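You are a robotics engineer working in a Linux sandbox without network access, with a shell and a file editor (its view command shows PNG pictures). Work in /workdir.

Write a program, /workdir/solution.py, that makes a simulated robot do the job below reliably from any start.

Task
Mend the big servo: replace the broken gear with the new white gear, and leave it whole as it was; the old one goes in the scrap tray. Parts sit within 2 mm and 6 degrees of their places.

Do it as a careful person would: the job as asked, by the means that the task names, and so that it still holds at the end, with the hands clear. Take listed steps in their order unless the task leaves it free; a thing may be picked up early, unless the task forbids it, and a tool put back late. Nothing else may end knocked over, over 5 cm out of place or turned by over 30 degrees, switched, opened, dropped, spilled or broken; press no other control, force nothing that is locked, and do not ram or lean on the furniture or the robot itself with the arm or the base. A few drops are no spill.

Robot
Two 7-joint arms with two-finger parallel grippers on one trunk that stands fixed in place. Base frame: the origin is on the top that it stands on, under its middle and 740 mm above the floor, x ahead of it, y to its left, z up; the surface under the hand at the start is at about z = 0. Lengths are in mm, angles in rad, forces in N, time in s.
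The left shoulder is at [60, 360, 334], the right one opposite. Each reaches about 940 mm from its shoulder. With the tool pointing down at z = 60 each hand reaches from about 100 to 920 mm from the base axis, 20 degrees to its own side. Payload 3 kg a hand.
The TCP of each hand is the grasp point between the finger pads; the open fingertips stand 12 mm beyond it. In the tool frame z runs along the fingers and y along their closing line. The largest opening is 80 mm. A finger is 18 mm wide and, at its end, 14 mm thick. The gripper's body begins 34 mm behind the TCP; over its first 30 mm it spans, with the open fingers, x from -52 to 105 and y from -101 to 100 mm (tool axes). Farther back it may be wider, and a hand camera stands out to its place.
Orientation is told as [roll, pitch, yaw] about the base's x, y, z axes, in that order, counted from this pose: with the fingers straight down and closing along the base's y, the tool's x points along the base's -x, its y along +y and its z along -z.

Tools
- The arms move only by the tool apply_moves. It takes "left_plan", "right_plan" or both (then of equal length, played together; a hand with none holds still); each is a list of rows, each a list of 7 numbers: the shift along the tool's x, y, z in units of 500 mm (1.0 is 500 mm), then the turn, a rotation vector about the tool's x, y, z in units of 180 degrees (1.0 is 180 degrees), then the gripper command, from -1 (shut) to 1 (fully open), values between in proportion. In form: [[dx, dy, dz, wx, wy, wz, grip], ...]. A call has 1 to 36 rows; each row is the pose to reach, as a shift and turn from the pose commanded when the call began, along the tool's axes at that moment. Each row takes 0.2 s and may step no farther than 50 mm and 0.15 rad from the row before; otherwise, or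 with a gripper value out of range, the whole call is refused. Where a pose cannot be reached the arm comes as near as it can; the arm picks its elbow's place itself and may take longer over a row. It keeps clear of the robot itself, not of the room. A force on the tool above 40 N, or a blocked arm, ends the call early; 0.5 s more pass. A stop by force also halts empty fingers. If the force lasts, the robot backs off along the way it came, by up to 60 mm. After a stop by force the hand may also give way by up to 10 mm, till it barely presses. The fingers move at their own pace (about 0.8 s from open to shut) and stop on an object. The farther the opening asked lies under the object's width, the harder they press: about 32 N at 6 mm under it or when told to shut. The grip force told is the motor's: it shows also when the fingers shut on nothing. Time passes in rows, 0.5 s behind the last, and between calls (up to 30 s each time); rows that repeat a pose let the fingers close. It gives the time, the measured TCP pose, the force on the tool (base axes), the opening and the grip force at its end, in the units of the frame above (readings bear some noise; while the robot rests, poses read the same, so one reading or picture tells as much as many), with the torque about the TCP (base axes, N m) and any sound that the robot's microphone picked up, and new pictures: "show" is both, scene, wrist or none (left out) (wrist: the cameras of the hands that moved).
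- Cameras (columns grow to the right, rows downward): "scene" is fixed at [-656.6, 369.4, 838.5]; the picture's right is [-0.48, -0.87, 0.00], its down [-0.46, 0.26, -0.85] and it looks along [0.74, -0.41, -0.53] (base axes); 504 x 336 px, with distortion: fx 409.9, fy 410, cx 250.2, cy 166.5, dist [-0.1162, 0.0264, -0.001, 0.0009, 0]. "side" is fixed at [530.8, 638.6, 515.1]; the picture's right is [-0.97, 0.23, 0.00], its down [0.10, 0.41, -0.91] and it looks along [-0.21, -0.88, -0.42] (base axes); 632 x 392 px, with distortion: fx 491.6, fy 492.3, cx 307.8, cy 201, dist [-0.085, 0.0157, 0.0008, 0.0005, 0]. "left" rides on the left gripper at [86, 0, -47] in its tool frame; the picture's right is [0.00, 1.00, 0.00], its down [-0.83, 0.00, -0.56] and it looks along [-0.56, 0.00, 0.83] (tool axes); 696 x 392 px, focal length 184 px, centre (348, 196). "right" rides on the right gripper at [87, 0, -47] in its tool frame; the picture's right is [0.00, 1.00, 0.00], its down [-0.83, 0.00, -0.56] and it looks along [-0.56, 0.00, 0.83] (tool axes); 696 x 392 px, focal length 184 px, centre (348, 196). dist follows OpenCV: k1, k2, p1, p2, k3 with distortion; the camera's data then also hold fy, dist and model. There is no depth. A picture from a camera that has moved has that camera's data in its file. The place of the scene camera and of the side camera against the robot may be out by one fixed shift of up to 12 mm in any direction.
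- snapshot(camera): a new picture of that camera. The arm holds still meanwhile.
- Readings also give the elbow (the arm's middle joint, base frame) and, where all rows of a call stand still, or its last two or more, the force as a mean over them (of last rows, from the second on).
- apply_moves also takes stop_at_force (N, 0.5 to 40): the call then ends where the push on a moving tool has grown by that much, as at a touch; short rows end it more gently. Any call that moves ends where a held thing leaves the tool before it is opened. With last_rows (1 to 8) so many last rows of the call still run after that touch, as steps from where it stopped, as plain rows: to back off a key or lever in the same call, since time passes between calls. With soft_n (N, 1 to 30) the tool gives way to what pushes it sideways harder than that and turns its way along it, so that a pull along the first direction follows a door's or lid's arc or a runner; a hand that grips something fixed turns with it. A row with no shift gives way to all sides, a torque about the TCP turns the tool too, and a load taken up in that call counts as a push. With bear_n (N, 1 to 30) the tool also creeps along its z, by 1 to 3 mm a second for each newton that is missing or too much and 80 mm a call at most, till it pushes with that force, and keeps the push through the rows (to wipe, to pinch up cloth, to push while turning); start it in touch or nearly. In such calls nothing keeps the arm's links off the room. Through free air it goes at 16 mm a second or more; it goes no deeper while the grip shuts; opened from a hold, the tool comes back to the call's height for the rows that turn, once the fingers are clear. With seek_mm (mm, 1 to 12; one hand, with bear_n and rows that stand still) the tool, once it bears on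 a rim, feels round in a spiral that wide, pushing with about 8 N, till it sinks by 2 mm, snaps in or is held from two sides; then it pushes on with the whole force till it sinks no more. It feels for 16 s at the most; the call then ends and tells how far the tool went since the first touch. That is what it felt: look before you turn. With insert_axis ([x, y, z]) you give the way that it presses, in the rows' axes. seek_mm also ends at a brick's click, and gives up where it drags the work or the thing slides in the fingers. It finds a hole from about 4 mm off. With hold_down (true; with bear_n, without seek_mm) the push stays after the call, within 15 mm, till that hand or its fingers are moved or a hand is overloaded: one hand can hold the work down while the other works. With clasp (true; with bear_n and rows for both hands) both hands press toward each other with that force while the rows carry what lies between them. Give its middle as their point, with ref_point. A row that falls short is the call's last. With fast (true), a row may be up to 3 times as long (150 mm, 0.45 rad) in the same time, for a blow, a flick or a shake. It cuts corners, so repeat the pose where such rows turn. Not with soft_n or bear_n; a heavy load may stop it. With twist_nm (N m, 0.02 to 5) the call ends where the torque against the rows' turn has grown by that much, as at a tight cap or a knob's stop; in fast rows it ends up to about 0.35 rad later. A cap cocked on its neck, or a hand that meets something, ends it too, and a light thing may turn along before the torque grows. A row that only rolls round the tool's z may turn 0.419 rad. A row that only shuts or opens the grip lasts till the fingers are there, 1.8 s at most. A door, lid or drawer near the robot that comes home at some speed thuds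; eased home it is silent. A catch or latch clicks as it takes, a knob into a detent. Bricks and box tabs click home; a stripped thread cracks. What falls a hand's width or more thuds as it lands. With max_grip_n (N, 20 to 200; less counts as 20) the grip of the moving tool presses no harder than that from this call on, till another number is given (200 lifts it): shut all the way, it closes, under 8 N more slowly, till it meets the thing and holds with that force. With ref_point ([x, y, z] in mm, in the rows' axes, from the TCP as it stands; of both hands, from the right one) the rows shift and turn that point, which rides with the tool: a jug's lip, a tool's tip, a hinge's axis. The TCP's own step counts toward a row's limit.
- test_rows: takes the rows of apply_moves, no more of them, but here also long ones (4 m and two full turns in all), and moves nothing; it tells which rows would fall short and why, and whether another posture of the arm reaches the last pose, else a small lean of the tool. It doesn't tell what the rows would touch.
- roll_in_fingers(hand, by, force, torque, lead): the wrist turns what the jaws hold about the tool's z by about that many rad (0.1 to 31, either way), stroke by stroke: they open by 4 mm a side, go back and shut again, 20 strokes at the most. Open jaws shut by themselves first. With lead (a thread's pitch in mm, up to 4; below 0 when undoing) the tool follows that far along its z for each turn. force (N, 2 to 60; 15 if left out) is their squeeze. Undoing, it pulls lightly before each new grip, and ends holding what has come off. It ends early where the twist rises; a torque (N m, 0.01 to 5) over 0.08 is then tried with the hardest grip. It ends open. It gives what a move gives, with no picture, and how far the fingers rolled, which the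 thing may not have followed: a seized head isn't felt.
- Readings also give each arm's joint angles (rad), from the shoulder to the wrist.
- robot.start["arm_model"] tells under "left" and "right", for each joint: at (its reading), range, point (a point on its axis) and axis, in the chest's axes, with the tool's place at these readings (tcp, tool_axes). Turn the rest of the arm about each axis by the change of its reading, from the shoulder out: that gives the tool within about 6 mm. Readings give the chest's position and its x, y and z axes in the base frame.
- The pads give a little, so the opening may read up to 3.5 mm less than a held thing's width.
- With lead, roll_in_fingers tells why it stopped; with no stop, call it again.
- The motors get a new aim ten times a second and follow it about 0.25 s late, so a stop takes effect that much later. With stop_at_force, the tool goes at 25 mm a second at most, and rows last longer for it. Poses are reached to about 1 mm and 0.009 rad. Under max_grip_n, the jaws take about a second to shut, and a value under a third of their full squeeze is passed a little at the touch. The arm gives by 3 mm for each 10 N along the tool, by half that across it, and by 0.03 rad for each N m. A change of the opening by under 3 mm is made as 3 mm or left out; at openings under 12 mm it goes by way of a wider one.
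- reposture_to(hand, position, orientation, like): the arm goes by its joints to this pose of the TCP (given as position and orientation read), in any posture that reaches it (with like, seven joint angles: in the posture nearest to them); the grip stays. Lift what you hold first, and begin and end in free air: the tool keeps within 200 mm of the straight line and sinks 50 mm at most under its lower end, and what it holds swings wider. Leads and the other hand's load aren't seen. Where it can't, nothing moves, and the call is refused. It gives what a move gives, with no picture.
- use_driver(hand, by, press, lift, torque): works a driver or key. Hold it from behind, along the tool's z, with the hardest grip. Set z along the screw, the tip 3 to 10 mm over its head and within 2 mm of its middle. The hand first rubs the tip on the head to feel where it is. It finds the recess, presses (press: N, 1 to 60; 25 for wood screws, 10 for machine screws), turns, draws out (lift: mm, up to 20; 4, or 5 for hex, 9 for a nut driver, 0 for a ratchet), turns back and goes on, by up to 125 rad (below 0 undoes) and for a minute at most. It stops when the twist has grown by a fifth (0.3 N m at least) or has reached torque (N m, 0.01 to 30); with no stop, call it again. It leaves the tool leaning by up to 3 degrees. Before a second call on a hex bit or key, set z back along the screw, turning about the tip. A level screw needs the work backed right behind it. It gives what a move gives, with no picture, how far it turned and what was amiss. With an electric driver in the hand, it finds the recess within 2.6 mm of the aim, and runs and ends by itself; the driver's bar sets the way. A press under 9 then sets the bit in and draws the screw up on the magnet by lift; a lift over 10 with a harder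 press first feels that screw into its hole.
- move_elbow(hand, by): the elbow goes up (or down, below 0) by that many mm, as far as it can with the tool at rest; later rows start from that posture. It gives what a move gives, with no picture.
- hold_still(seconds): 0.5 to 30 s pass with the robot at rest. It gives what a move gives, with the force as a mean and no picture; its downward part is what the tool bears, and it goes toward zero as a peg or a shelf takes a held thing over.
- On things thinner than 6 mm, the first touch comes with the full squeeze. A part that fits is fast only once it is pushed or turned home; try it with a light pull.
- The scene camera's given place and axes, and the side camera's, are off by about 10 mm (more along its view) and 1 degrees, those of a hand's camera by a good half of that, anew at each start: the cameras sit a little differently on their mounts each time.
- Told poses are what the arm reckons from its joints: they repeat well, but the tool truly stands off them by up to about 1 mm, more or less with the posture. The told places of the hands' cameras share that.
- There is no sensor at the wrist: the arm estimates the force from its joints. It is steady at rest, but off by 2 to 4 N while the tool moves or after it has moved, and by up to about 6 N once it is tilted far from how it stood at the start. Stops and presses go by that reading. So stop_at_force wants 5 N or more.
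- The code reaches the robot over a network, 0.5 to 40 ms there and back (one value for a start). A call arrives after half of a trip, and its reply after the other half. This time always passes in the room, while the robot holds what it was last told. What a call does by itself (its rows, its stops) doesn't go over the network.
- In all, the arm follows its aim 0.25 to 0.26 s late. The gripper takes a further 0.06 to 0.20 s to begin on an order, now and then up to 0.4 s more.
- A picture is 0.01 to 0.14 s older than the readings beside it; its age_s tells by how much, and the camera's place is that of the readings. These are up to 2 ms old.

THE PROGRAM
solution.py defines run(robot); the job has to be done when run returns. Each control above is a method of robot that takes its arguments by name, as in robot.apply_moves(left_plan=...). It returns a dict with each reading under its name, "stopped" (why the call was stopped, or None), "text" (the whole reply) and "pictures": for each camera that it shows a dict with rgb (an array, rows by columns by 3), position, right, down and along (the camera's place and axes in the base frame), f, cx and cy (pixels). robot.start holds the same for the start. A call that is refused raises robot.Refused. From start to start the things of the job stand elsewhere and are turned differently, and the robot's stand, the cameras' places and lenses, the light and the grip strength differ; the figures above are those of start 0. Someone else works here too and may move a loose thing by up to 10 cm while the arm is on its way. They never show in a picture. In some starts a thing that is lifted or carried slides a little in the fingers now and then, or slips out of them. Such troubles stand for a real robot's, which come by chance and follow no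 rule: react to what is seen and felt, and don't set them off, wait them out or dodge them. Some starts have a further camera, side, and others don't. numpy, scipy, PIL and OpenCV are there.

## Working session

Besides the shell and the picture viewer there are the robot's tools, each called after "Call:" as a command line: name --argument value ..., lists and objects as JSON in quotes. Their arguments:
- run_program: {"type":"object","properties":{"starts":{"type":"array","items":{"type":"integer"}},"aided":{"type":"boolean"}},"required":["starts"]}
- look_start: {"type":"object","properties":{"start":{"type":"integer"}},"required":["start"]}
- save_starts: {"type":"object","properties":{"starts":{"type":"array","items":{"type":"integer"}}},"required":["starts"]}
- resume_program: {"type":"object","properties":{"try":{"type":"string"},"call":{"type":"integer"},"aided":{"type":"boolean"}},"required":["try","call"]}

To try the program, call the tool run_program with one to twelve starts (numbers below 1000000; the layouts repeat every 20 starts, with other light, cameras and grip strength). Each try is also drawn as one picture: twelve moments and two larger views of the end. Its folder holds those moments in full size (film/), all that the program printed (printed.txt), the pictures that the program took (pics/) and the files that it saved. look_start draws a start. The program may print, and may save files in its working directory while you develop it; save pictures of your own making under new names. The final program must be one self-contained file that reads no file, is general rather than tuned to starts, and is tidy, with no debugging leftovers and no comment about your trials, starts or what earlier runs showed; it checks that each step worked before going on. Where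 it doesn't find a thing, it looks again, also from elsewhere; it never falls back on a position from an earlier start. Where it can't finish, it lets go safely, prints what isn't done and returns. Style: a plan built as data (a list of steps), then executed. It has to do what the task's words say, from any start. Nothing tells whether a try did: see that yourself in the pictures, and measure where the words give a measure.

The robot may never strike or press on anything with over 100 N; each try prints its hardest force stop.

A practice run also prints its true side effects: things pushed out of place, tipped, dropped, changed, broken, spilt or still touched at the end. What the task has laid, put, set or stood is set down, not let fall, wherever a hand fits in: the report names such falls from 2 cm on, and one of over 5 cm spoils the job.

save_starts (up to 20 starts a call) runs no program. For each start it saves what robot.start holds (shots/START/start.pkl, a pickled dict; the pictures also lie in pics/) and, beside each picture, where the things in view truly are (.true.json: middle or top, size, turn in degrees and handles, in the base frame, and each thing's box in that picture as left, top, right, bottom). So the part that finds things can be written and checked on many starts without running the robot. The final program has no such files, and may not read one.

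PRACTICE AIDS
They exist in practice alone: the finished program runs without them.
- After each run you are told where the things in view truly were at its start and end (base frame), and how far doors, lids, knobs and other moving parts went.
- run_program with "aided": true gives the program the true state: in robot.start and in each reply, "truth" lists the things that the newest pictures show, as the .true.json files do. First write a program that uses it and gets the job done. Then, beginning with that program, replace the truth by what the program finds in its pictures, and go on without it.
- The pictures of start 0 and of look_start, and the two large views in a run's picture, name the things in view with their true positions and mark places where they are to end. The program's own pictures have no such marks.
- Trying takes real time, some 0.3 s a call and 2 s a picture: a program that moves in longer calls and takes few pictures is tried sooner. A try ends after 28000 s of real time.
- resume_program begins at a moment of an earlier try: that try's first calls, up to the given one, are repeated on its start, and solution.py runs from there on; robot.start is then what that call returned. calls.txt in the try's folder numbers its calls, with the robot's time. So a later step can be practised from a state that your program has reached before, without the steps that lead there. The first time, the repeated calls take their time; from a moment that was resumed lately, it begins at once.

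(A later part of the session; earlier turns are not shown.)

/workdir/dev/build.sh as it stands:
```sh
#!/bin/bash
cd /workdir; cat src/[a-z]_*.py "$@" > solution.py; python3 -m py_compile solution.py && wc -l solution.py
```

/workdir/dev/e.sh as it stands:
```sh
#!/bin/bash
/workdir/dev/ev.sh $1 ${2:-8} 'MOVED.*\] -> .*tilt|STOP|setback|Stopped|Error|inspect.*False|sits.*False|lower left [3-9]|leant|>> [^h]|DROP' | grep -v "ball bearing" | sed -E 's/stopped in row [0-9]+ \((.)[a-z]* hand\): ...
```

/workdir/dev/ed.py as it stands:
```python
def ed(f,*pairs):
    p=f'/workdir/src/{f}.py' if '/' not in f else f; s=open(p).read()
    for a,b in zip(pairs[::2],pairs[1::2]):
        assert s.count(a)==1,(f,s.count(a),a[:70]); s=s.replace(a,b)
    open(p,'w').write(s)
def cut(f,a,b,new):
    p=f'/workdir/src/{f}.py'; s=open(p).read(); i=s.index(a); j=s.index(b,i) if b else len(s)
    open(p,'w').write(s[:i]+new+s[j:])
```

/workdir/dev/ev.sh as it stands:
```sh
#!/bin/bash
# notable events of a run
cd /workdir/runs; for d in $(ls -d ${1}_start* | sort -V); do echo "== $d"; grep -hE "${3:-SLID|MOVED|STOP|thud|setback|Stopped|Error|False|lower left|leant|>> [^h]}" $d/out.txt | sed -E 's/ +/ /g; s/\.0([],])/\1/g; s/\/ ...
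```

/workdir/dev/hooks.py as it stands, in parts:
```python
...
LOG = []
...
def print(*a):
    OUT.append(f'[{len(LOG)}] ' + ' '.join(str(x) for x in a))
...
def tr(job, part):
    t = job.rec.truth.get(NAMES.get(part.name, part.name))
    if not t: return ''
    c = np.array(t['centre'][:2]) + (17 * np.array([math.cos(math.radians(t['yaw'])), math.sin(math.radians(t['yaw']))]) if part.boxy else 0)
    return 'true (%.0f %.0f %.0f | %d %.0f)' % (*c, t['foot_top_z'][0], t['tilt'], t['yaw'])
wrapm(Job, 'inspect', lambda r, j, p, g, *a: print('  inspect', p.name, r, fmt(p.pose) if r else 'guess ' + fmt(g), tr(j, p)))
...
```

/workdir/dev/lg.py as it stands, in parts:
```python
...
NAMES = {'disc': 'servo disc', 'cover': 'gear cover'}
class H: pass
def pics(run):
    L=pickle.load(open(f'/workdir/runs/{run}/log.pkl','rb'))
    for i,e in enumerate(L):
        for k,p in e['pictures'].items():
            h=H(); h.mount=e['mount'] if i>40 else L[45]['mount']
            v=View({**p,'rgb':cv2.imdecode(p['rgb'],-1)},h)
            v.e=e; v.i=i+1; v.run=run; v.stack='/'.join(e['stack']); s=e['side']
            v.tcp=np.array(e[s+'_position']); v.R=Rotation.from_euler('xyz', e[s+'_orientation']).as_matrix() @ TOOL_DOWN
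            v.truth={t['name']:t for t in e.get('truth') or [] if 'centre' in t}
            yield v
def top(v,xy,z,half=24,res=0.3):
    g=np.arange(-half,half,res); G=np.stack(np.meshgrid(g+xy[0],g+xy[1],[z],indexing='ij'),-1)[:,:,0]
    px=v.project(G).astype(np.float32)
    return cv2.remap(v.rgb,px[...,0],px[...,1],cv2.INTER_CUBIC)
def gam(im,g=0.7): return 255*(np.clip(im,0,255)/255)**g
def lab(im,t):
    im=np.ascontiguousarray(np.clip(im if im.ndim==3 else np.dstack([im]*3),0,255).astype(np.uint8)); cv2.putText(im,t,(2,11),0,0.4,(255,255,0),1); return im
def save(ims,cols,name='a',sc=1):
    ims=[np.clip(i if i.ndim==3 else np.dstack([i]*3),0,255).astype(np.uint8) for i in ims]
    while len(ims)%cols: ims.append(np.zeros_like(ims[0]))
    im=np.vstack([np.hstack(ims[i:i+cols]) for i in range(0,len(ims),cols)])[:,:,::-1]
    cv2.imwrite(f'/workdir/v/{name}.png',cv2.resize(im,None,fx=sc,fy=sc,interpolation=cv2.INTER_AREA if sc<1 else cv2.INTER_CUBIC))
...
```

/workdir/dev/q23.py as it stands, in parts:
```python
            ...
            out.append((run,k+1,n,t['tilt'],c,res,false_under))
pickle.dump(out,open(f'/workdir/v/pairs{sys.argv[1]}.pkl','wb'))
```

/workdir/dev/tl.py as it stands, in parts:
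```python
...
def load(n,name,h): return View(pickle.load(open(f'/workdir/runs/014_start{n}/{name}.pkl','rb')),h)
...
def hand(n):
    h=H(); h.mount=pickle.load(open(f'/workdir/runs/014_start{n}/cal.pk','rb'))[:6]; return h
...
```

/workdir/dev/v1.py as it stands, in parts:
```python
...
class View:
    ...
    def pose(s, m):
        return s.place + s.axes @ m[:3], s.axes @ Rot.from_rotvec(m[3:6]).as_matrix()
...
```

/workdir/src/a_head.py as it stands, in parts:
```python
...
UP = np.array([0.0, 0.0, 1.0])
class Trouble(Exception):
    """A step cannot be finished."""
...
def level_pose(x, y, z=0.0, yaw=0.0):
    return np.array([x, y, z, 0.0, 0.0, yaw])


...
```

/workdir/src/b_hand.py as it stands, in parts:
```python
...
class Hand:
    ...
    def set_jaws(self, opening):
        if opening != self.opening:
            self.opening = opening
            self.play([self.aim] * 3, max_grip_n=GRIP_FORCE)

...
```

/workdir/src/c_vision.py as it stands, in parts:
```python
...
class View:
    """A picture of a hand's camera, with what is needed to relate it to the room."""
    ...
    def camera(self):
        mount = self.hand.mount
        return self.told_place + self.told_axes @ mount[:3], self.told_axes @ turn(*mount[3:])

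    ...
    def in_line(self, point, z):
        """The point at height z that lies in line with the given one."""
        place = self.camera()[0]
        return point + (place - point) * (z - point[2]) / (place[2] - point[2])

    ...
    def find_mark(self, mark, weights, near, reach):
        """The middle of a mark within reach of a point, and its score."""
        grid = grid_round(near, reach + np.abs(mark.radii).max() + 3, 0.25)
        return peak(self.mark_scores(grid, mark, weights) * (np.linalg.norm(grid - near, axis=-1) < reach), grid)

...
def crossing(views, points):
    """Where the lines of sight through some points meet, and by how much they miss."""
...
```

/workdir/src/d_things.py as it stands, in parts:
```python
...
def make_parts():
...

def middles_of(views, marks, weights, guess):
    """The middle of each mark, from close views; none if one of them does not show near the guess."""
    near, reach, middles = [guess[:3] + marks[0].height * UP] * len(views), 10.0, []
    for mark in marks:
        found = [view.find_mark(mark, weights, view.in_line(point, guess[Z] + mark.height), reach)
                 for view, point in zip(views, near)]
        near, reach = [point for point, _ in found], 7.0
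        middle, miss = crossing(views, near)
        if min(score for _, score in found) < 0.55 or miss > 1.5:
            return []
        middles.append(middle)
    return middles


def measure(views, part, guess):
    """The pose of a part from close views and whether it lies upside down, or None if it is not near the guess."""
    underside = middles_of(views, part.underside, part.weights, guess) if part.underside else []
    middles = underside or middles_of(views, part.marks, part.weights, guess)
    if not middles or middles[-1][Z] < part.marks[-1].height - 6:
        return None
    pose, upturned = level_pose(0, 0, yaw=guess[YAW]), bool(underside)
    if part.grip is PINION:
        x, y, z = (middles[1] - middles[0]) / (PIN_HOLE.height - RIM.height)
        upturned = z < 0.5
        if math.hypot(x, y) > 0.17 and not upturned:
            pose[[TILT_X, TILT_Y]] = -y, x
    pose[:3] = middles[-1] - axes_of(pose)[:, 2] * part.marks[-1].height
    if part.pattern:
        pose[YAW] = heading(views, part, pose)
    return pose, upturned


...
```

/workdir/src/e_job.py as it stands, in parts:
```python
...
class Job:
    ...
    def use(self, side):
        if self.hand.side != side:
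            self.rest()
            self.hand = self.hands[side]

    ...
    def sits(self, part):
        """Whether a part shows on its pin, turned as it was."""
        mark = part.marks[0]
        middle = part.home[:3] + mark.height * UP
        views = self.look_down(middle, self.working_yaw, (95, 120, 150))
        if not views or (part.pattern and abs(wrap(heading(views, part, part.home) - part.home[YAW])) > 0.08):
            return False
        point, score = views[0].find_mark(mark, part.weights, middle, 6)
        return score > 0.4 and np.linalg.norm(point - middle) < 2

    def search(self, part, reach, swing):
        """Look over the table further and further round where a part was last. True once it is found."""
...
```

Call:
run_program --starts '[312,187,189,190,191,196,197,198,199,182,184,188]' --aided true

```text
start 312: the program ran to its end; ended at 628 s after 644 calls; force stops 0; side effects: none; picture: runs/040_start312/film.png
truly, at the start (base frame, mm): white gear middle [304.0, 239.0, 15.0], turned -84.0 degrees; gear cover middle [253.0, 50.0, 63.0], turned -90.0 degrees; servo disc middle [253.0, 33.0, 84.0], turned -90.0 degrees; scrap tray top [337.0, -43.0, 4.0], turned -151.0 degrees; servo leaflet middle [537.0, 100.0, 133.0], turned -95.0 degrees; number six rib middle [487.0, 483.0, 18.0], turned -180.0 degrees; number three rib middle [454.0, 476.0, 18.0], turned 180.0 degrees; number eight rib middle [421.0, 487.0, 18.0], turned -180.0 degrees; number one rib middle [388.0, 471.0, 18.0], turned 180.0 degrees; number five rib middle [355.0, 480.0, 18.0], turned -180.0 degrees; number nine rib middle [322.0, 489.0, 18.0], turned -180.0 degrees; number two rib middle [289.0, 474.0, 18.0], turned -180.0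 degrees; scrap tray middle [337.0, -43.0, 10.0], turned -151.0 degrees
truly, at the end (base frame, mm): white gear middle [253.0, 33.0, 58.0], turned -84.0 degrees; gear cover middle [253.0, 50.0, 63.0], turned -90.0 degrees; servo disc middle [253.0, 33.0, 84.0], turned -90.0 degrees; broken gear middle [334.0, -37.0, 9.0], turned -46.0 degrees; scrap tray top [337.0, -43.0, 4.0], turned -151.0 degrees
calls 510 cpu 14 setbacks 1 | [510] The servo is mended.

start 187: the program ran to its end; ended at 617 s after 618 calls; force stops 0; side effects: none; picture: runs/040_start187/film.png
truly, at the start (base frame, mm): white gear middle [232.0, 224.0, 15.0], turned -97.0 degrees; gear cover middle [253.0, 50.0, 63.0], turned -90.0 degrees; servo disc middle [253.0, 33.0, 84.0], turned -90.0 degrees; scrap tray top [289.0, -88.0, 4.0], turned 107.0 degrees; servo leaflet middle [527.0, -9.0, 133.0], turned -87.0 degrees; scrap tray middle [289.0, -88.0, 10.0], turned 107.0 degrees; number six rib middle [487.0, 483.0, 18.0], turned -180.0 degrees; number three rib middle [454.0, 476.0, 18.0], turned -180.0 degrees; number eight rib middle [421.0, 487.0, 18.0], turned -180.0 degrees; number one rib middle [388.0, 472.0, 18.0], turned -180.0 degrees; number five rib middle [355.0, 481.0, 18.0], turned -180.0 degrees; number nine rib middle [322.0, 490.0, 18.0], turned -180.0 degrees; number two rib middle [289.0, 474.0, 18.0], turned -180.0 degrees
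truly, at the end (base frame, mm): white gear middle [253.0, 33.0, 58.0], turned -97.0 degrees; gear cover middle [253.0, 50.0, 63.0], turned -90.0 degrees; servo disc middle [253.0, 33.0, 84.0], turned -90.0 degrees; broken gear middle [282.0, -90.0, 9.0], turned -176.0 degrees; scrap tray top [289.0, -88.0, 4.0], turned 107.0 degrees
calls 487 cpu 12 setbacks 0 | [487] The servo is mended.

start 189: the program ran to its end; ended at 625 s after 624 calls; force stops 0; side effects: none; picture: runs/040_start189/film.png
truly, at the start (base frame, mm): white gear middle [255.0, 143.0, 15.0], turned -65.0 degrees; gear cover middle [203.0, 0.0, 63.0], turned -90.0 degrees; servo disc middle [203.0, -17.0, 84.0], turned -90.0 degrees; scrap tray top [148.0, -212.0, 4.0], turned -78.0 degrees; servo leaflet middle [460.0, -32.0, 133.0], turned -96.0 degrees
truly, at the end (base frame, mm): white gear middle [203.0, -17.0, 58.0], turned -64.0 degrees; gear cover middle [203.0, 0.0, 63.0], turned -90.0 degrees; servo disc middle [203.0, -17.0, 84.0], turned -93.0 degrees; broken gear middle [147.0, -212.0, 9.0], turned -142.0 degrees; scrap tray top [148.0, -212.0, 4.0], turned -78.0 degrees
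calls 492 cpu 13 setbacks 0 | [492] The servo is mended.

start 190: the program ran to its end; ended at 551 s after 564 calls; force stops 0; side effects: none; picture: runs/040_start190/film.png
truly, at the start (base frame, mm): white gear middle [183.0, 217.0, 11.0], turned -105.0 degrees; gear cover middle [203.0, 50.0, 63.0], turned -90.0 degrees; servo disc middle [203.0, 33.0, 84.0], turned -90.0 degrees; scrap tray top [310.0, -43.0, 4.0], turned -68.0 degrees; servo leaflet middle [507.0, -69.0, 133.0], turned -96.0 degrees; scrap tray middle [310.0, -43.0, 10.0], turned -68.0 degrees; number six rib middle [437.0, 483.0, 18.0], turned -180.0 degrees; number three rib middle [404.0, 476.0, 18.0], turned 180.0 degrees; number eight rib middle [371.0, 487.0, 18.0], turned -180.0 degrees; number one rib middle [338.0, 471.0, 18.0], turned 180.0 degrees; number five rib middle [305.0, 480.0, 18.0], turned -180.0 degrees
truly, at the end (base frame, mm): white gear middle [203.0, 33.0, 58.0], turned -105.0 degrees; gear cover middle [203.0, 50.0, 63.0], turned -90.0 degrees; servo disc middle [203.0, 33.0, 84.0], turned -90.0 degrees; broken gear middle [317.0, -40.0, 9.0], turned -158.0 degrees; scrap tray top [310.0, -43.0, 4.0], turned -68.0 degrees
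calls 450 cpu 12 setbacks 0 | [450] The servo is mended.

start 191: the program ran to its end; ended at 589 s after 591 calls; force stops 0; side effects: none; picture: runs/040_start191/film.png
truly, at the start (base frame, mm): white gear middle [254.0, 210.0, 11.0], turned -113.0 degrees; gear cover middle [253.0, 50.0, 63.0], turned -90.0 degrees; servo disc middle [253.0, 33.0, 84.0], turned -90.0 degrees; scrap tray top [317.0, -134.0, 4.0], turned -78.0 degrees; servo leaflet middle [519.0, -68.0, 133.0], turned -101.0 degrees; number three rib middle [454.0, 476.0, 18.0], turned 180.0 degrees; number six rib middle [487.0, 483.0, 18.0], turned -180.0 degrees; number one rib middle [388.0, 471.0, 18.0], turned 180.0 degrees; number eight rib middle [421.0, 487.0, 18.0], turned -180.0 degrees; number five rib middle [355.0, 480.0, 18.0], turned -180.0 degrees; number nine rib middle [322.0, 489.0, 18.0], turned -180.0 degrees
truly, at the end (base frame, mm): white gear middle [253.0, 33.0, 58.0], turned -106.0 degrees; gear cover middle [253.0, 50.0, 63.0], turned -90.0 degrees; servo disc middle [253.0, 33.0, 84.0], turned -90.0 degrees; broken gear middle [317.0, -134.0, 9.0], turned -168.0 degrees; scrap tray top [317.0, -134.0, 4.0], turned -78.0 degrees
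calls 468 cpu 12 setbacks 1 | [468] The servo is mended.

start 196: the program ran to its end; ended at 644 s after 634 calls; force stops 0; side effects: none; picture: runs/040_start196/film.png
truly, at the start (base frame, mm): white gear middle [273.0, 236.0, 16.0], turned -88.0 degrees; gear cover middle [253.0, 50.0, 63.0], turned -90.0 degrees; servo disc middle [253.0, 33.0, 84.0], turned -90.0 degrees; scrap tray top [275.0, -108.0, 4.0], turned 162.0 degrees; servo leaflet middle [477.0, 6.0, 133.0], turned -98.0 degrees; number three rib middle [454.0, 476.0, 18.0], turned -180.0 degrees; number six rib middle [487.0, 483.0, 18.0], turned -180.0 degrees; number one rib middle [388.0, 472.0, 18.0], turned -180.0 degrees; number eight rib middle [421.0, 487.0, 18.0], turned -180.0 degrees; number five rib middle [355.0, 481.0, 18.0], turned -180.0 degrees; number nine rib middle [322.0, 490.0, 18.0], turned -180.0 degrees; number two rib middle [289.0, 474.0, 18.0], turned -180.0 degrees; scrap tray middle [275.0, -108.0, 10.0], turned 162.0 degrees; number seven rib middle [256.0, 485.0, 18.0], turned -180.0 degrees
truly, at the end (base frame, mm): white gear middle [253.0, 33.0, 58.0], turned -35.0 degrees; gear cover middle [253.0, 50.0, 63.0], turned -90.0 degrees; servo disc middle [253.0, 33.0, 84.0], turned -90.0 degrees; broken gear middle [274.0, -108.0, 9.0], turned -153.0 degrees; scrap tray top [275.0, -108.0, 4.0], turned 162.0 degrees
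calls 509 cpu 14 setbacks 0 | [509] The servo is mended.

start 197: the program ran to its end; ended at 602 s after 572 calls; force stops 0; side effects: none; picture: runs/040_start197/film.png
truly, at the start (base frame, mm): white gear middle [280.0, 169.0, 11.0], turned -78.0 degrees; gear cover middle [203.0, 0.0, 63.0], turned -90.0 degrees; servo disc middle [203.0, -17.0, 84.0], turned -90.0 degrees; scrap tray top [192.0, -244.0, 4.0], turned -52.0 degrees; servo leaflet middle [471.0, -92.0, 133.0], turned -99.0 degrees
truly, at the end (base frame, mm): white gear middle [203.0, -17.0, 58.0], turned -63.0 degrees; gear cover middle [203.0, 0.0, 63.0], turned -90.0 degrees; servo disc middle [203.0, -17.0, 84.0], turned -90.0 degrees; broken gear middle [198.0, -239.0, 9.0], turned -146.0 degrees; scrap tray top [192.0, -244.0, 4.0], turned -52.0 degrees
calls 454 cpu 12 setbacks 0 | [454] The servo is mended.

start 198: the program ran to its end; ended at 606 s after 574 calls; force stops 0; side effects: none; picture: runs/040_start198/film.png
truly, at the start (base frame, mm): white gear middle [204.0, 195.0, 11.0], turned -99.0 degrees; gear cover middle [203.0, 50.0, 63.0], turned -90.0 degrees; servo disc middle [203.0, 33.0, 84.0], turned -90.0 degrees; scrap tray top [108.0, -119.0, 4.0], turned -59.0 degrees; servo leaflet middle [488.0, -1.0, 133.0], turned -103.0 degrees; number six rib middle [437.0, 483.0, 18.0], turned -180.0 degrees; number three rib middle [404.0, 476.0, 18.0], turned -180.0 degrees; number eight rib middle [371.0, 487.0, 18.0], turned -180.0 degrees; number one rib middle [338.0, 472.0, 18.0], turned -180.0 degrees
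truly, at the end (base frame, mm): white gear middle [203.0, 33.0, 58.0], turned -39.0 degrees; gear cover middle [203.0, 50.0, 63.0], turned -90.0 degrees; servo disc middle [203.0, 33.0, 84.0], turned -90.0 degrees; broken gear middle [108.0, -119.0, 9.0], turned 166.0 degrees; scrap tray top [108.0, -119.0, 4.0], turned -59.0 degrees
calls 460 cpu 13 setbacks 0 | [460] The servo is mended.

start 199: the program ran to its end; ended at 583 s after 594 calls; force stops 0; side effects: none; picture: runs/040_start199/film.png
truly, at the start (base frame, mm): white gear middle [259.0, 215.0, 11.0], turned -116.0 degrees; gear cover middle [253.0, 50.0, 63.0], turned -90.0 degrees; servo disc middle [253.0, 33.0, 84.0], turned -90.0 degrees; scrap tray top [293.0, -140.0, 4.0], turned -88.0 degrees; servo leaflet middle [526.0, -80.0, 133.0], turned -77.0 degrees; number three rib middle [454.0, 476.0, 18.0], turned 180.0 degrees
truly, at the end (base frame, mm): white gear middle [253.0, 33.0, 58.0], turned -116.0 degrees; gear cover middle [253.0, 50.0, 63.0], turned -90.0 degrees; servo disc middle [253.0, 33.0, 84.0], turned -88.0 degrees; broken gear middle [294.0, -140.0, 9.0], turned 2.0 degrees; scrap tray top [293.0, -140.0, 4.0], turned -88.0 degrees
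calls 474 cpu 12 setbacks 0 | [474] The servo is mended.

start 182: the program ran to its end; ended at 557 s after 591 calls; force stops 0; side effects: none; picture: runs/040_start182/film.png
truly, at the start (base frame, mm): white gear middle [196.0, 133.0, 16.0], turned -105.0 degrees; gear cover middle [203.0, 0.0, 63.0], turned -90.0 degrees; servo disc middle [203.0, -17.0, 84.0], turned -90.0 degrees; scrap tray top [296.0, 29.0, 4.0], turned -60.0 degrees; servo leaflet middle [520.0, -20.0, 133.0], turned -75.0 degrees; number six rib middle [437.0, 433.0, 18.0], turned -180.0 degrees; number three rib middle [404.0, 426.0, 18.0], turned 180.0 degrees; number eight rib middle [371.0, 437.0, 18.0], turned -180.0 degrees; number one rib middle [338.0, 421.0, 18.0], turned 180.0 degrees; number five rib middle [305.0, 430.0, 18.0], turned -180.0 degrees
truly, at the end (base frame, mm): white gear middle [203.0, -17.0, 58.0], turned -105.0 degrees; gear cover middle [203.0, 0.0, 63.0], turned -90.0 degrees; servo disc middle [203.0, -17.0, 84.0], turned -90.0 degrees; broken gear middle [296.0, 28.0, 9.0], turned 29.0 degrees; scrap tray top [296.0, 29.0, 4.0], turned -60.0 degrees
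calls 470 cpu 11 setbacks 0 | [470] The servo is mended.

start 184: the program ran to its end; ended at 601 s after 623 calls; force stops 0; side effects: none; picture: runs/040_start184/film.png
truly, at the start (base frame, mm): white gear middle [265.0, 225.0, 11.0], turned -60.0 degrees; gear cover middle [253.0, 50.0, 63.0], turned -90.0 degrees; servo disc middle [253.0, 33.0, 84.0], turned -90.0 degrees; scrap tray top [313.0, -121.0, 4.0], turned -91.0 degrees; servo leaflet middle [544.0, 106.0, 133.0], turned -105.0 degrees; scrap tray middle [313.0, -121.0, 10.0], turned -91.0 degrees; number six rib middle [487.0, 483.0, 18.0], turned -180.0 degrees; number three rib middle [454.0, 476.0, 18.0], turned 180.0 degrees; number eight rib middle [421.0, 487.0, 18.0], turned -180.0 degrees; number one rib middle [388.0, 471.0, 18.0], turned 180.0 degrees; number five rib middle [355.0, 480.0, 18.0], turned -180.0 degrees
truly, at the end (base frame, mm): white gear middle [253.0, 33.0, 58.0], turned -1.0 degrees; gear cover middle [253.0, 50.0, 63.0], turned -90.0 degrees; servo disc middle [253.0, 33.0, 84.0], turned -90.0 degrees; broken gear middle [304.0, -121.0, 9.0], turned -1.0 degrees; scrap tray top [313.0, -121.0, 4.0], turned -91.0 degrees; servo leaflet middle [544.0, 106.0, 133.0], turned -105.0 degrees
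calls 503 cpu 13 setbacks 0 | [503] The servo is mended.

start 188: the program ran to its end; ended at 598 s after 639 calls; force stops 0; side effects: none; picture: runs/040_start188/film.png
truly, at the start (base frame, mm): white gear middle [217.0, 238.0, 15.0], turned -92.0 degrees; gear cover middle [253.0, 50.0, 63.0], turned -90.0 degrees; servo disc middle [253.0, 33.0, 84.0], turned -90.0 degrees; scrap tray top [268.0, -113.0, 4.0], turned -163.0 degrees; servo leaflet middle [556.0, -49.0, 133.0], turned -87.0 degrees; number three rib middle [454.0, 476.0, 18.0], turned 180.0 degrees; number six rib middle [487.0, 483.0, 18.0], turned -180.0 degrees; number one rib middle [388.0, 471.0, 18.0], turned 180.0 degrees; number eight rib middle [421.0, 487.0, 18.0], turned -180.0 degrees; number five rib middle [355.0, 480.0, 18.0], turned -180.0 degrees; number nine rib middle [322.0, 489.0, 18.0], turned -180.0 degrees; number two rib middle [289.0, 474.0, 18.0], turned -180.0 degrees; scrap tray middle [268.0, -113.0, 10.0], turned -163.0 degrees
truly, at the end (base frame, mm): white gear middle [253.0, 33.0, 58.0], turned -90.0 degrees; gear cover middle [253.0, 50.0, 63.0], turned -90.0 degrees; servo disc middle [253.0, 33.0, 84.0], turned -90.0 degrees; scrap tray top [268.0, -113.0, 4.0], turned -163.0 degrees
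calls 497 cpu 16 setbacks 0 | [497] The servo is mended.
```

```bash
cd /workdir && rm -rf old/src_040 && cp -r src old/src_040; dev/e.sh 040; tail -4 runs/040_start188/out.txt; grep -h "sits disc True" runs/03[3457]*/out.txt runs/040*/out.txt | awk '{print $NF}' | sort | uniq -c
```

```text
== 040_start184
[131] MOVED servo disc [440, -239, 5] -> [514, -259, 5] tilt 0 tcp [459.5, -232.6, 59.4] take_off/locate/inspect/look_down
[133] MOVED servo disc [514, -259, 5] -> [526, -263, 5] tilt 0 tcp [359.7, -36.3, 159.9] take_off/fetch/take
[331] lower left 5.9 [253.3 32.8 92.8] [-0.4 -0.6 0.4]
[438] inspect disc False guess (440.1 -239.9 0.9 | 0 0 90.1) true (526 -263 0 | 0 -90)
== 040_start188
[39] inspect white gear False guess (212.2 240.6 0.0 | 0 0 90.2) true (217 238 6 | 25 -92)
[45] inspect white gear False guess (219.9 237.9 0.0 | 0 0 90.2) true (217 238 6 | 25 -92)
[51] inspect white gear False guess (210.3 248.9 0.0 | 0 0 90.2) true (217 238 6 | 25 -92)
== 040_start189
[41] inspect white gear False guess (255.4 143.4 0.0 | 0 0 90.2) true (255 143 5 | 22 -65)
== 040_start191
[91] STOP  left the tool [139.6, -60.1, 59.2] take_off/set_down
[91] setback: the cover slipped from the fingers
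== 040_start199
[371] MOVED brass gear [253, 52, 63] -> [253, 52, 63] tilt 0 tcp [251.8, 50.8, 85.2] put_on/feel_on/lower
[376] lower left 5.1 [251.9 50.7 78.7] [-0.4 1.3 2.2]
[377] MOVED brass gear [253, 52, 63] -> [253, 52, 63] tilt 0 tcp [252.4, 50.4, 115.4] put_on/feel_on
[377] MOVED black gear [253, 52, 53] -> [253, 52, 53] tilt 0 tcp [252.4, 50.4, 115.4] put_on/feel_on
== 040_start312
[54] STOP  left the tool [419.2, -255.4, 49.1] take_off/set_down
[54] setback: the disc slipped from the fingers
[62] inspect disc False guess (419.0 -255.9 0.0 | 0 0 74.0) true (402 -254 0 | 0 -128)
[483]   tray True 2 (268.1 -112.4 0.0 | 0 0 17.2)
[487]   inspect broken gear True (266.4 -104.6 3.8 | 0 0 107.1) true (266 -105 4 | 0 -69)
[487] rest
[497] The servo is mended.
      1 -180)
      1 -88)
      2 -89)
     45 -90)
      1 -91)
      1 -93)
      1 -94)
```

```bash
cd /workdir && sed -n 4,10p runs/040_start188/out.txt; cat > dev/q21.py <<'E'
exec(open('/workdir/dev/lg.py').read())
part=make_parts()['white gear']
for run,ij,g in (('040_start188',(37,39),(212.2,240.6)),('040_start188',(43,45),(219.9,237.9)),('040_start189',(39,41),(255.4,143.4))):
  V={v.i:v for v in pics(run) if v.i<60}
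  views=[V[i] for i in ij]
  for z in (0,4,8,11):
    guess=level_pose(*g,z); near, reach = [guess[:3] + 3*UP]*2, 10.; o=[]
    for mark in part.marks:
        found = [view.find_mark(mark, part.weights, view.in_line(point, guess[Z] + mark.height), reach) for view, point in zip(views, near)]
        near, reach = [point for point, _ in found], 7
        m,miss=crossing(views, near); o+=[[round(float(s),2) for p,s in found],m.round(1),round(miss,2)]
    print(run,z,*o)
E
python3 dev/q21.py
```

```text
[33] find_new white gear
[39]   inspect white gear False guess (212.2 240.6 0.0 | 0 0 90.2) true (217 238 6 | 25 -92)
[39]       test 3 (row 2: the arm would meet the robot's body
[39]       test 13 (row 13: the arm would meet the other arm
[45]   inspect white gear False guess (219.9 237.9 0.0 | 0 0 90.2) true (217 238 6 | 25 -92)
[51]   inspect white gear False guess (210.3 248.9 0.0 | 0 0 90.2) true (217 238 6 | 25 -92)
[55]       test 5 (row 3: the arm would meet the robot's body
040_start188 0 [0.66, 0.36] [218.4 240.8   6.2] 0.18 [1.06, 1.03] [215.  239.   19.3] 0.18
040_start188 4 [0.84, 0.67] [218.  238.8  14.6] 0.08 [1.07, 1.05] [215.  239.   19.4] 0.16
040_start188 8 [0.94, 0.89] [218.  238.8  14.6] 0.04 [1.07, 1.05] [214.9 239.   19.5] 0.14
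040_start188 11 [0.97, 0.97] [218.1 238.8  14.2] 0.01 [1.07, 1.06] [214.9 239.   19.5] 0.13
040_start188 0 [0.72, 0.52] [218.5 237.8  19.5] 1.07 [1.06, 1.03] [214.7 239.1  19.5] 0.2
040_start188 4 [0.87, 0.78] [217.8 238.9  14.6] 0.1 [1.06, 1.05] [214.7 239.1  19.6] 0.18
040_start188 8 [0.95, 0.94] [217.9 238.9  14.3] 0.04 [1.06, 1.06] [214.7 239.1  19.7] 0.18
040_start188 11 [0.95, 0.99] [217.9 238.9  14.2] 0.12 [1.06, 1.06] [214.7 239.1  19.7] 0.17
040_start189 0 [0.53, 0.8] [252.5 143.2  21.3] 0.89 [1.06, 1.06] [256.5 144.2  19.6] 0.23
040_start189 4 [0.64, 0.92] [253.8 143.8  14.3] 0.13 [1.07, 1.05] [256.5 144.2  19.7] 0.19
040_start189 8 [0.87, 0.96] [253.7 143.9  14.1] 0.08 [1.07, 1.05] [256.5 144.2  19.7] 0.14
040_start189 11 [0.96, 0.94] [253.6 143.9  13.9] 0.06 [1.07, 1.05] [256.5 144.2  19.7] 0.12
```

```bash
cd /workdir && cat > /tmp/e.py <<'E'
exec(open('dev/ed.py').read())
ed('d_things', '''        found = [view.find_mark(mark, weights, view.in_line(point, guess[Z] + mark.height), reach)
                 for view, point in zip(views, near)]
''', '''        tries = [[view.find_mark(mark, weights, view.in_line(point, guess[Z] + mark.height + lift), reach)
                  for view, point in zip(views, near)] for lift in (0, 7, -7)]
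        found = max(tries, key=lambda found: min(score for _, score in found))
''')
E
python3 /tmp/e.py; cat > dev/q32.py <<'E'
# measure() old vs new on all logged close-view pairs, also on wrong parts and on rejected guesses
exec(open('/workdir/dev/lg.py').read())
import re
new=middles_of; src=open('/workdir/old/src_040/d_things.py').read(); exec(src[src.index('def middles_of'):src.index('def measure')]); old=middles_of
rng=np.random.default_rng(0); parts=make_parts(); out=[]; neg=[]
runs=sorted(d.split('/')[-2] for d in glob.glob('/workdir/runs/0[234]*/log.pkl') if int(d.split('/')[-2][:3])>=25)[int(sys.argv[1])::2]
def both(V,part,guess):
    global middles_of
    r=[]
    for middles_of in (old,new): r.append(measure(V,part,guess))
    return r
for run in runs:
    L=pickle.load(open(f'/workdir/runs/{run}/log.pkl','rb')); E=[(i,e) for i,e in enumerate(L) if e['pictures'] and 'inspect' in e['stack']]
    rej={int(m[1]):(m[2],[float(a) for a in m[3].split()]) for m in re.finditer(r'\[(\d+)\]   inspect (.*) False guess \(([-\d. ]+)\|',open(f'/workdir/runs/{run}/out.txt').read())}
    for (i,a),(k,b) in zip(E[::2],E[1::2]):
        V=[]
        for e in (a,b):
            p=e['pictures']['right']; h=H(); h.mount=e['mount']; V.append(View({**p,'rgb':cv2.imdecode(p['rgb'],-1)},h))
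        T={t['name']:t for t in b.get('truth') or [] if 'centre' in t}; T0={t['name']:t for t in a.get('truth') or [] if 'centre' in t}
        mid=(V[0].camera()[0]+V[1].camera()[0])/2
        if k+1 in rej:
            n,g=rej[k+1]; t=T.get(NAMES.get(n,n)); neg.append((run,k+1,n,g,t and (t['centre'],t['tilt']),both(V,parts[n],level_pose(*g))))
        for n,part in parts.items():
            t=T.get(NAMES.get(n,n))
            if not t or T0.get(t['name'],{}).get('centre')!=t['centre']: continue
            c=np.array(t['centre'],float); z=t['foot_top_z'][0]
            if part.boxy: c[:2]+=17*np.array([math.cos(math.radians(t['yaw'])),math.sin(math.radians(t['yaw']))])
            if np.linalg.norm(c[:2]-mid[:2])>26 or z>20 or 35<t['tilt']<170 or (part.boxy and t['tilt']>10): continue
            for dz in (0,-6,8):
                guess=level_pose(*c[:2]+rng.uniform(-2,2,2),z+dz)
                out.append((run,k+1,n,t['tilt'],np.r_[c[:2],z],dz,both(V,part,guess)))
pickle.dump((out,neg),open(f'/workdir/v/pairs{sys.argv[1]}.pkl','wb'))
E
cat > dev/q33.py <<'E'
import pickle,numpy as np
(a,b),(c,d)=(pickle.load(open(f'/workdir/v/pairs{i}.pkl','rb')) for i in (0,1)); o=a+c; neg=b+d
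for n in sorted({x[2] for x in o}):
  for cls,f in (('flat',lambda t:t<10),('tilt',lambda t:10<=t<40),('flip',lambda t:t>160)):
    for dz in (0,-6,8):
      X=[x for x in o if x[2]==n and f(x[3]) and x[5]==dz]
      if not X or (cls=='flip' and dz): continue
      s=f'{n[:6]} {cls} {dz} n={len(X)}'
      for w in (0,1):
        G=[(x,x[6][w]) for x in X if x[6][w]]
        e=np.array([r[0][:3]-x[4] for x,r in G]); tl=np.array([np.degrees(np.hypot(*r[0][3:5]))-x[3]%180 for x,r in G])
        s+=' | fail %d up %d xy %.2f/%.1f z %.1f..%.1f tilt %.0f'%(len(X)-len(G),sum(r[1] for x,r in G),np.hypot(e[:,0],e[:,1]).mean(),np.hypot(e[:,0],e[:,1]).max(),e[:,2].min(),e[:,2].max(),abs(tl).max())
      print(s)
print(len(neg),'rejected guesses; now accepted:')
for x in neg:
    if x[5][1]: print(x[:5],x[5][1][0].round(1),x[5][1][1],'old' if x[5][0] else '')
E
export OMP_NUM_THREADS=1 OPENBLAS_NUM_THREADS=1; (python3 dev/q32.py 0 & python3 dev/q32.py 1; wait); python3 dev/q33.py
```

```text
brass  flat 0 n=161 | fail 0 up 0 xy 0.69/1.7 z -1.3..1.6 tilt 0 | fail 0 up 0 xy 0.69/1.7 z -1.3..1.6 tilt 0
brass  flat -6 n=161 | fail 0 up 0 xy 0.69/1.7 z -1.4..1.5 tilt 0 | fail 0 up 0 xy 0.69/1.7 z -1.2..1.6 tilt 0
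brass  flat 8 n=161 | fail 0 up 0 xy 0.69/1.7 z -1.0..1.7 tilt 0 | fail 0 up 0 xy 0.69/1.7 z -1.2..1.7 tilt 0
brass  flip 0 n=9 | fail 0 up 9 xy 0.56/1.1 z -0.5..2.2 tilt 0 | fail 0 up 9 xy 0.56/1.1 z -0.4..2.2 tilt 0
broken flat 0 n=184 | fail 0 up 0 xy 0.62/1.8 z -1.3..1.3 tilt 0 | fail 0 up 0 xy 0.62/1.8 z -1.3..1.3 tilt 0
broken flat -6 n=184 | fail 5 up 0 xy 0.67/4.7 z -1.3..1.3 tilt 22 | fail 0 up 0 xy 0.62/1.8 z -1.3..1.3 tilt 0
broken flat 8 n=184 | fail 0 up 0 xy 0.62/1.8 z -1.2..1.3 tilt 0 | fail 0 up 0 xy 0.62/1.8 z -1.3..1.3 tilt 0
broken flip 0 n=10 | fail 0 up 10 xy 0.64/0.9 z -1.1..-0.0 tilt 0 | fail 0 up 10 xy 0.64/0.9 z -1.1..-0.0 tilt 0
cover flat 0 n=141 | fail 0 up 0 xy 0.71/1.6 z -0.1..2.3 tilt 0 | fail 0 up 0 xy 0.71/1.6 z -0.5..2.2 tilt 0
cover flat -6 n=141 | fail 0 up 0 xy 0.71/1.6 z -0.5..2.1 tilt 0 | fail 0 up 0 xy 0.71/1.6 z -0.2..2.2 tilt 0
cover flat 8 n=141 | fail 0 up 0 xy 0.70/1.6 z 0.2..2.6 tilt 0 | fail 0 up 0 xy 0.71/1.5 z -0.3..2.3 tilt 0
disc flat 0 n=151 | fail 0 up 0 xy 0.71/1.6 z -1.6..1.7 tilt 0 | fail 0 up 0 xy 0.71/1.6 z -1.7..1.7 tilt 0
disc flat -6 n=151 | fail 9 up 0 xy 0.72/1.6 z -1.7..1.7 tilt 0 | fail 0 up 0 xy 0.71/1.6 z -1.7..1.7 tilt 0
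disc flat 8 n=151 | fail 0 up 0 xy 0.71/1.6 z -1.6..1.7 tilt 0 | fail 0 up 0 xy 0.71/1.6 z -1.6..1.7 tilt 0
disc flip 0 n=4 | fail 0 up 4 xy 0.94/1.2 z -0.6..0.9 tilt 0 | fail 0 up 4 xy 0.94/1.2 z -0.5..0.9 tilt 0
output flat 0 n=145 | fail 0 up 0 xy 0.76/2.2 z -2.2..1.2 tilt 0 | fail 0 up 0 xy 0.76/2.2 z -2.2..1.2 tilt 0
output flat -6 n=145 | fail 140 up 0 xy 0.68/1.0 z -0.9..-0.1 tilt 0 | fail 0 up 0 xy 0.76/2.2 z -2.0..1.3 tilt 0
output flat 8 n=145 | fail 136 up 0 xy 0.65/0.9 z 0.3..1.6 tilt 0 | fail 0 up 0 xy 0.76/2.2 z -2.0..1.5 tilt 0
white  flat 0 n=173 | fail 0 up 0 xy 0.71/1.7 z -1.4..1.3 tilt 0 | fail 0 up 0 xy 0.71/1.7 z -1.3..1.4 tilt 0
white  flat -6 n=173 | fail 0 up 0 xy 0.71/1.7 z -1.4..1.4 tilt 0 | fail 0 up 0 xy 0.71/1.7 z -1.4..1.3 tilt 0
white  flat 8 n=173 | fail 0 up 0 xy 0.71/1.7 z -1.3..1.4 tilt 0 | fail 0 up 0 xy 0.71/1.7 z -1.3..1.4 tilt 0
white  tilt 0 n=95 | fail 1 up 0 xy 2.28/3.3 z 3.7..7.0 tilt 3 | fail 0 up 0 xy 2.55/3.8 z 3.8..7.2 tilt 5
white  tilt -6 n=95 | fail 83 up 6 xy 2.03/3.3 z 3.6..6.2 tilt 24 | fail 0 up 0 xy 2.32/3.3 z 3.7..7.1 tilt 4
white  tilt 8 n=95 | fail 0 up 0 xy 2.60/3.8 z 3.8..7.2 tilt 6 | fail 0 up 0 xy 2.58/3.8 z 3.8..7.2 tilt 5
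white  flip 0 n=15 | fail 0 up 15 xy 0.78/1.1 z -1.6..0.2 tilt 0 | fail 0 up 15 xy 0.78/1.1 z -1.6..0.2 tilt 0
120 rejected guesses; now accepted:
('027_start149', 41, 'white gear', [255.7, 143.5, 0.0], ([255.0, 143.0, 15.0], 22)) [ 2.533e+02  1.435e+02  1.070e+01 -1.000e-01  4.000e-01  0.000e+00] False 
('040_start189', 41, 'white gear', [255.4, 143.4, 0.0], ([255.0, 143.0, 15.0], 22)) [ 2.526e+02  1.437e+02  1.040e+01 -1.000e-01  4.000e-01  0.000e+00] False 
('035_start172', 205, 'white gear', [301.3, 240.5, 9.7], ([304.0, 239.0, 15.0], 24)) [3.013e+02 2.407e+02 1.100e+01 1.000e-01 5.000e-01 0.000e+00] False old
('037_start312', 39, 'white gear', [303.2, 240.6, 8.0], ([304.0, 239.0, 15.0], 24)) [3.009e+02 2.399e+02 1.210e+01 1.000e-01 5.000e-01 0.000e+00] False old
('040_start188', 39, 'white gear', [212.2, 240.6, 0.0], ([217.0, 238.0, 15.0], 25)) [219.2 238.7  10.4  -0.   -0.4   0. ] False 
('040_start188', 45, 'white gear', [219.9, 237.9, 0.0], ([217.0, 238.0, 15.0], 25)) [219.  238.8  10.7  -0.   -0.4   0. ] False 
```

```bash
cd /workdir; python3 - <<'E'
import glob,re,numpy as np,collections
S=collections.defaultdict(list); n=0
for f in sorted(glob.glob('runs/0[234]*/out.txt')):
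    r=f[5:8]
    if int(r)<24: continue
    T=open(f).read().split('\n')
    for a,b in zip(T,T[1:]):
        m=re.search(r'mark \[(.*)\] ([\d.]+)',a); k=re.search(r'sits (.*) (True|False)',b)
        if m and k and k[2]=='True': S[k[1]].append((float(m[2]),np.linalg.norm([float(x) for x in m[1].split()])))
    if any('DROP' in l for l in T) or r in ('030','031'): continue
    n+=1
    for i,l in enumerate(T):
        if 'slipped' in l:
            p=re.search(r'the (.*) slipped',l)[1]; nx=next((x for x in T[i:] if re.search(f'(inspect|sits) {p}',x)),''); st=next((x for x in T[i::-1] if 'STOP' in x),'')
            print(f[5:17],p,re.search(r'\[[-\d., ]+\] \S+$',st)[0] if st else '',nx[nx.find('true'):],'OK' if 'mended' in T[-2] else 'FAIL')
print(n,'runs')
for k,v in S.items(): v=np.array(v); print(k,len(v),np.percentile(v[:,0],[0,5]).round(2),np.percentile(v[:,1],[95,100]).round(2))
E
```

```text
024_start18/ disc [259.8, -100.3, 38.8] take_off/set_down/go/travel/play true (260 -96 0 | 0 -103) OK
025_start103 brass gear [500.8, -260.3, 26.4] take_off/set_down/move/play true (500 -260 0 | 0 -94) OK
025_start104 brass gear [371.9, -85.6, 178.0] take_off/set_down/go/travel/play true (354 -56 0 | 0 -97) OK
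025_start104 brass gear [420.2, -280.1, 31.4] take_off/set_down/move/play true (413 -276 0 | 0 -75) OK
026_start113 brass gear [358.8, -160.2, 42.2] take_off/set_down/go/travel/play true (350 -166 0 | 0 -117) OK
026_start134 disc [374.7, -290.3, 39.6] take_off/set_down/go/travel/play true (353 -289 0 | 0 -154) OK
026_start134 brass gear [374.7, -290.3, 39.6] take_off/set_down/go/travel/play true (480 -300 0 | 0 -86) OK
027_start118 brass gear [246.0, 115.0, 71.7] put_on/go/travel/play true (267 144 0 | 0 -139) OK
027_start136 output gear [252.8, 32.7, 105.5] take_off/fetch/take/rise/move/play true (253 33 62 | 0 -90) FAIL
032_start121 disc [380.1, -261.2, 38.9] put_on/go/travel/play true (384 -263 0 | 0 -138) OK
032_start125 white gear [284.3, 184.6, 49.5] put_on/go/travel/play true (252 186 5 | 19 -98) OK
033_start130 output gear [359.9, 160.2, 49.1] put_on/fetch/take/rise/move/play true (360 161 0 | 0 -170) OK
033_start132 white gear [370.3, -247.8, 55.4] put_on/go/travel/play true (387 -262 0 | 0 -111) OK
033_start135 output gear [360.1, 99.2, 50.5] put_on/fetch/take/rise/move/play true (360 99 0 | 0 31) OK
033_start135 output gear [293.0, 62.3, 98.8] put_on/go/travel/play true (307 75 0 | 0 -30) OK
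035_start174 disc [398.8, -289.7, 48.9] put_on/go/travel/play true (396 -320 0 | 180 40) OK
040_start191 cover [139.6, -60.1, 59.2] take_off/set_down/go/travel/play true (158 -64 0 | 0 -30) OK
040_start312 disc [419.2, -255.4, 49.1] take_off/set_down/go/travel/play true (402 -254 0 | 0 -128) OK
102 runs
white gear 104 [0.92 0.94] [0.72 1.03]
brass gear 105 [0.47 0.52] [1.   1.22]
output gear 104 [0.95 1.01] [0.64 0.92]
cover 100 [1.01 1.02] [0.81 0.91]
disc 99 [0.95 0.97] [1.04 1.32]
broken gear 1 [0.9 0.9] [0.28 0.28]
```

```bash
cd /workdir && cat > dev/q34.py <<'E'
exec(open('/workdir/dev/lg.py').read())
import collections
parts=make_parts(); S=collections.defaultdict(list); ims=[]
for d in sorted(glob.glob('/workdir/runs/0[34]*/log.pkl')):
    L=pickle.load(open(d,'rb'))
    for e in L:
        if not e['pictures'] or 'sits' not in e['stack']: continue
        p=e['pictures']['right']; h=H(); h.mount=e['mount']; v=View({**p,'rgb':cv2.imdecode(p['rgb'],-1)},h)
        on=[n for n in ('white gear','brass gear','output gear','cover','disc') if e['poses'][n] is not None and e['poses'][n][2]>40]
        if not on or e['poses']['broken gear'][2]>40: continue
        order=['white gear','brass gear','output gear','cover','disc']
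        for n in order[len(on)-1:len(on)+1]:
            part=parts[n]; m=part.marks[0]; mid=e['homes'][n][:3]+m.height*UP
            pt,s=v.find_mark(m,part.weights,mid,6); S[n,n in on].append((s,np.linalg.norm(pt-mid)))
            if n=='brass gear' and n in on and s<0.53: ims.append(lab(gam(top(v,mid,mid[2],24,0.25)),'%.2f'%s))
for k,v in sorted(S.items()): v=np.array(v); print(k,len(v),np.percentile(v[:,0],[0,5,50,95,100]).round(2),np.percentile(v[:,1],[0,50,100]).round(1))
save(ims[:6],6)
E
python3 dev/q34.py
```

```text
('brass gear', False) 61 [0.   0.   0.   0.09 0.12] [ 4.9 30.3 30.3]
('brass gear', True) 61 [0.62 0.66 0.74 0.81 0.83] [0.1 0.6 1.1]
('cover', False) 61 [0.07 0.1  0.26 0.4  0.46] [1.7 2.8 5.9]
('cover', True) 60 [1.01 1.02 1.03 1.04 1.05] [0.1 0.4 0.8]
('disc', False) 60 [0.01 0.03 0.12 0.25 0.3 ] [1.5 5.5 5.9]
('disc', True) 72 [0.97 0.97 0.99 1.   1.  ] [0.3 0.7 1.3]
('output gear', False) 61 [0.16 0.16 0.21 0.26 0.29] [0.1 1.1 5.7]
('output gear', True) 61 [0.95 1.03 1.22 1.32 1.35] [0.  0.3 0.9]
('white gear', True) 61 [0.94 0.95 0.98 1.   1.  ] [0.  0.3 0.8]Traceback (most recent call last):
  File "/workdir/dev/q34.py", line 17, in <module>
    save(ims[:6],6)
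    ~~~~^^^^^^^^^^^
  File "<string>", line 25, in save
    return _nx.concatenate(arrs, 0, dtype=dtype, casting=casting)
           ~~~~~~~~~~~~~~~^^^^^^^^^^^^^^^^^^^^^^^^^^^^^^^^^^^^^^^
ValueError: need at least one array to concatenate
```

View /workdir/v/a.png

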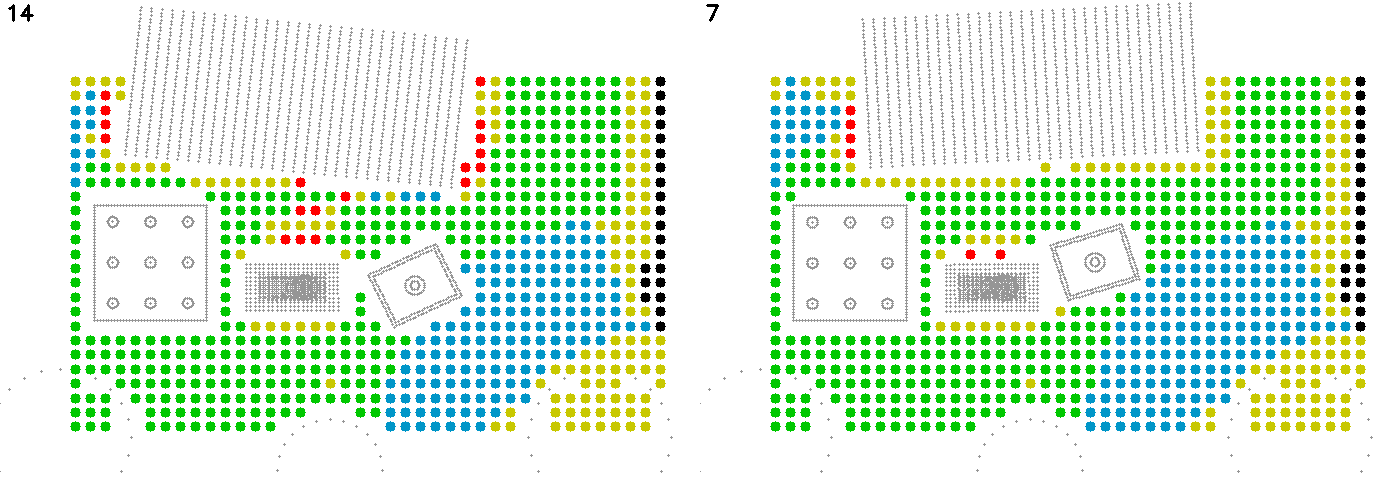

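```bash
cd /workdir && cat > /tmp/e.py <<'E'
exec(open('dev/ed.py').read())
ed('e_job', "return score > 0.4 and", "return score > 0.5 and")
E
python3 /tmp/e.py; cat > dev/second.py <<'E'

# ======== practice: skip the first looks, so that the wide search has to find each part from a wrong place ========
_locate, _search = Job.locate, Job.search
def locate(self, part, expected=True):
    if LOG and sys._getframe(2).f_code.co_name == 'put_on' and not part.seated and part.pose[Z] < 20:
        part.pose = part.pose + [-45, 60, 0, 0, 0, 0]
        self.use("right"); self.hand.set_jaws(80)
        if _search(self, part, 770, -math.pi / 2): return
        raise Trouble('second search failed')
    return _locate(self, part, expected)
Job.locate = locate
E
dev/build.sh dev/hooks.py dev/second.py
```

```text
1440 solution.py
```

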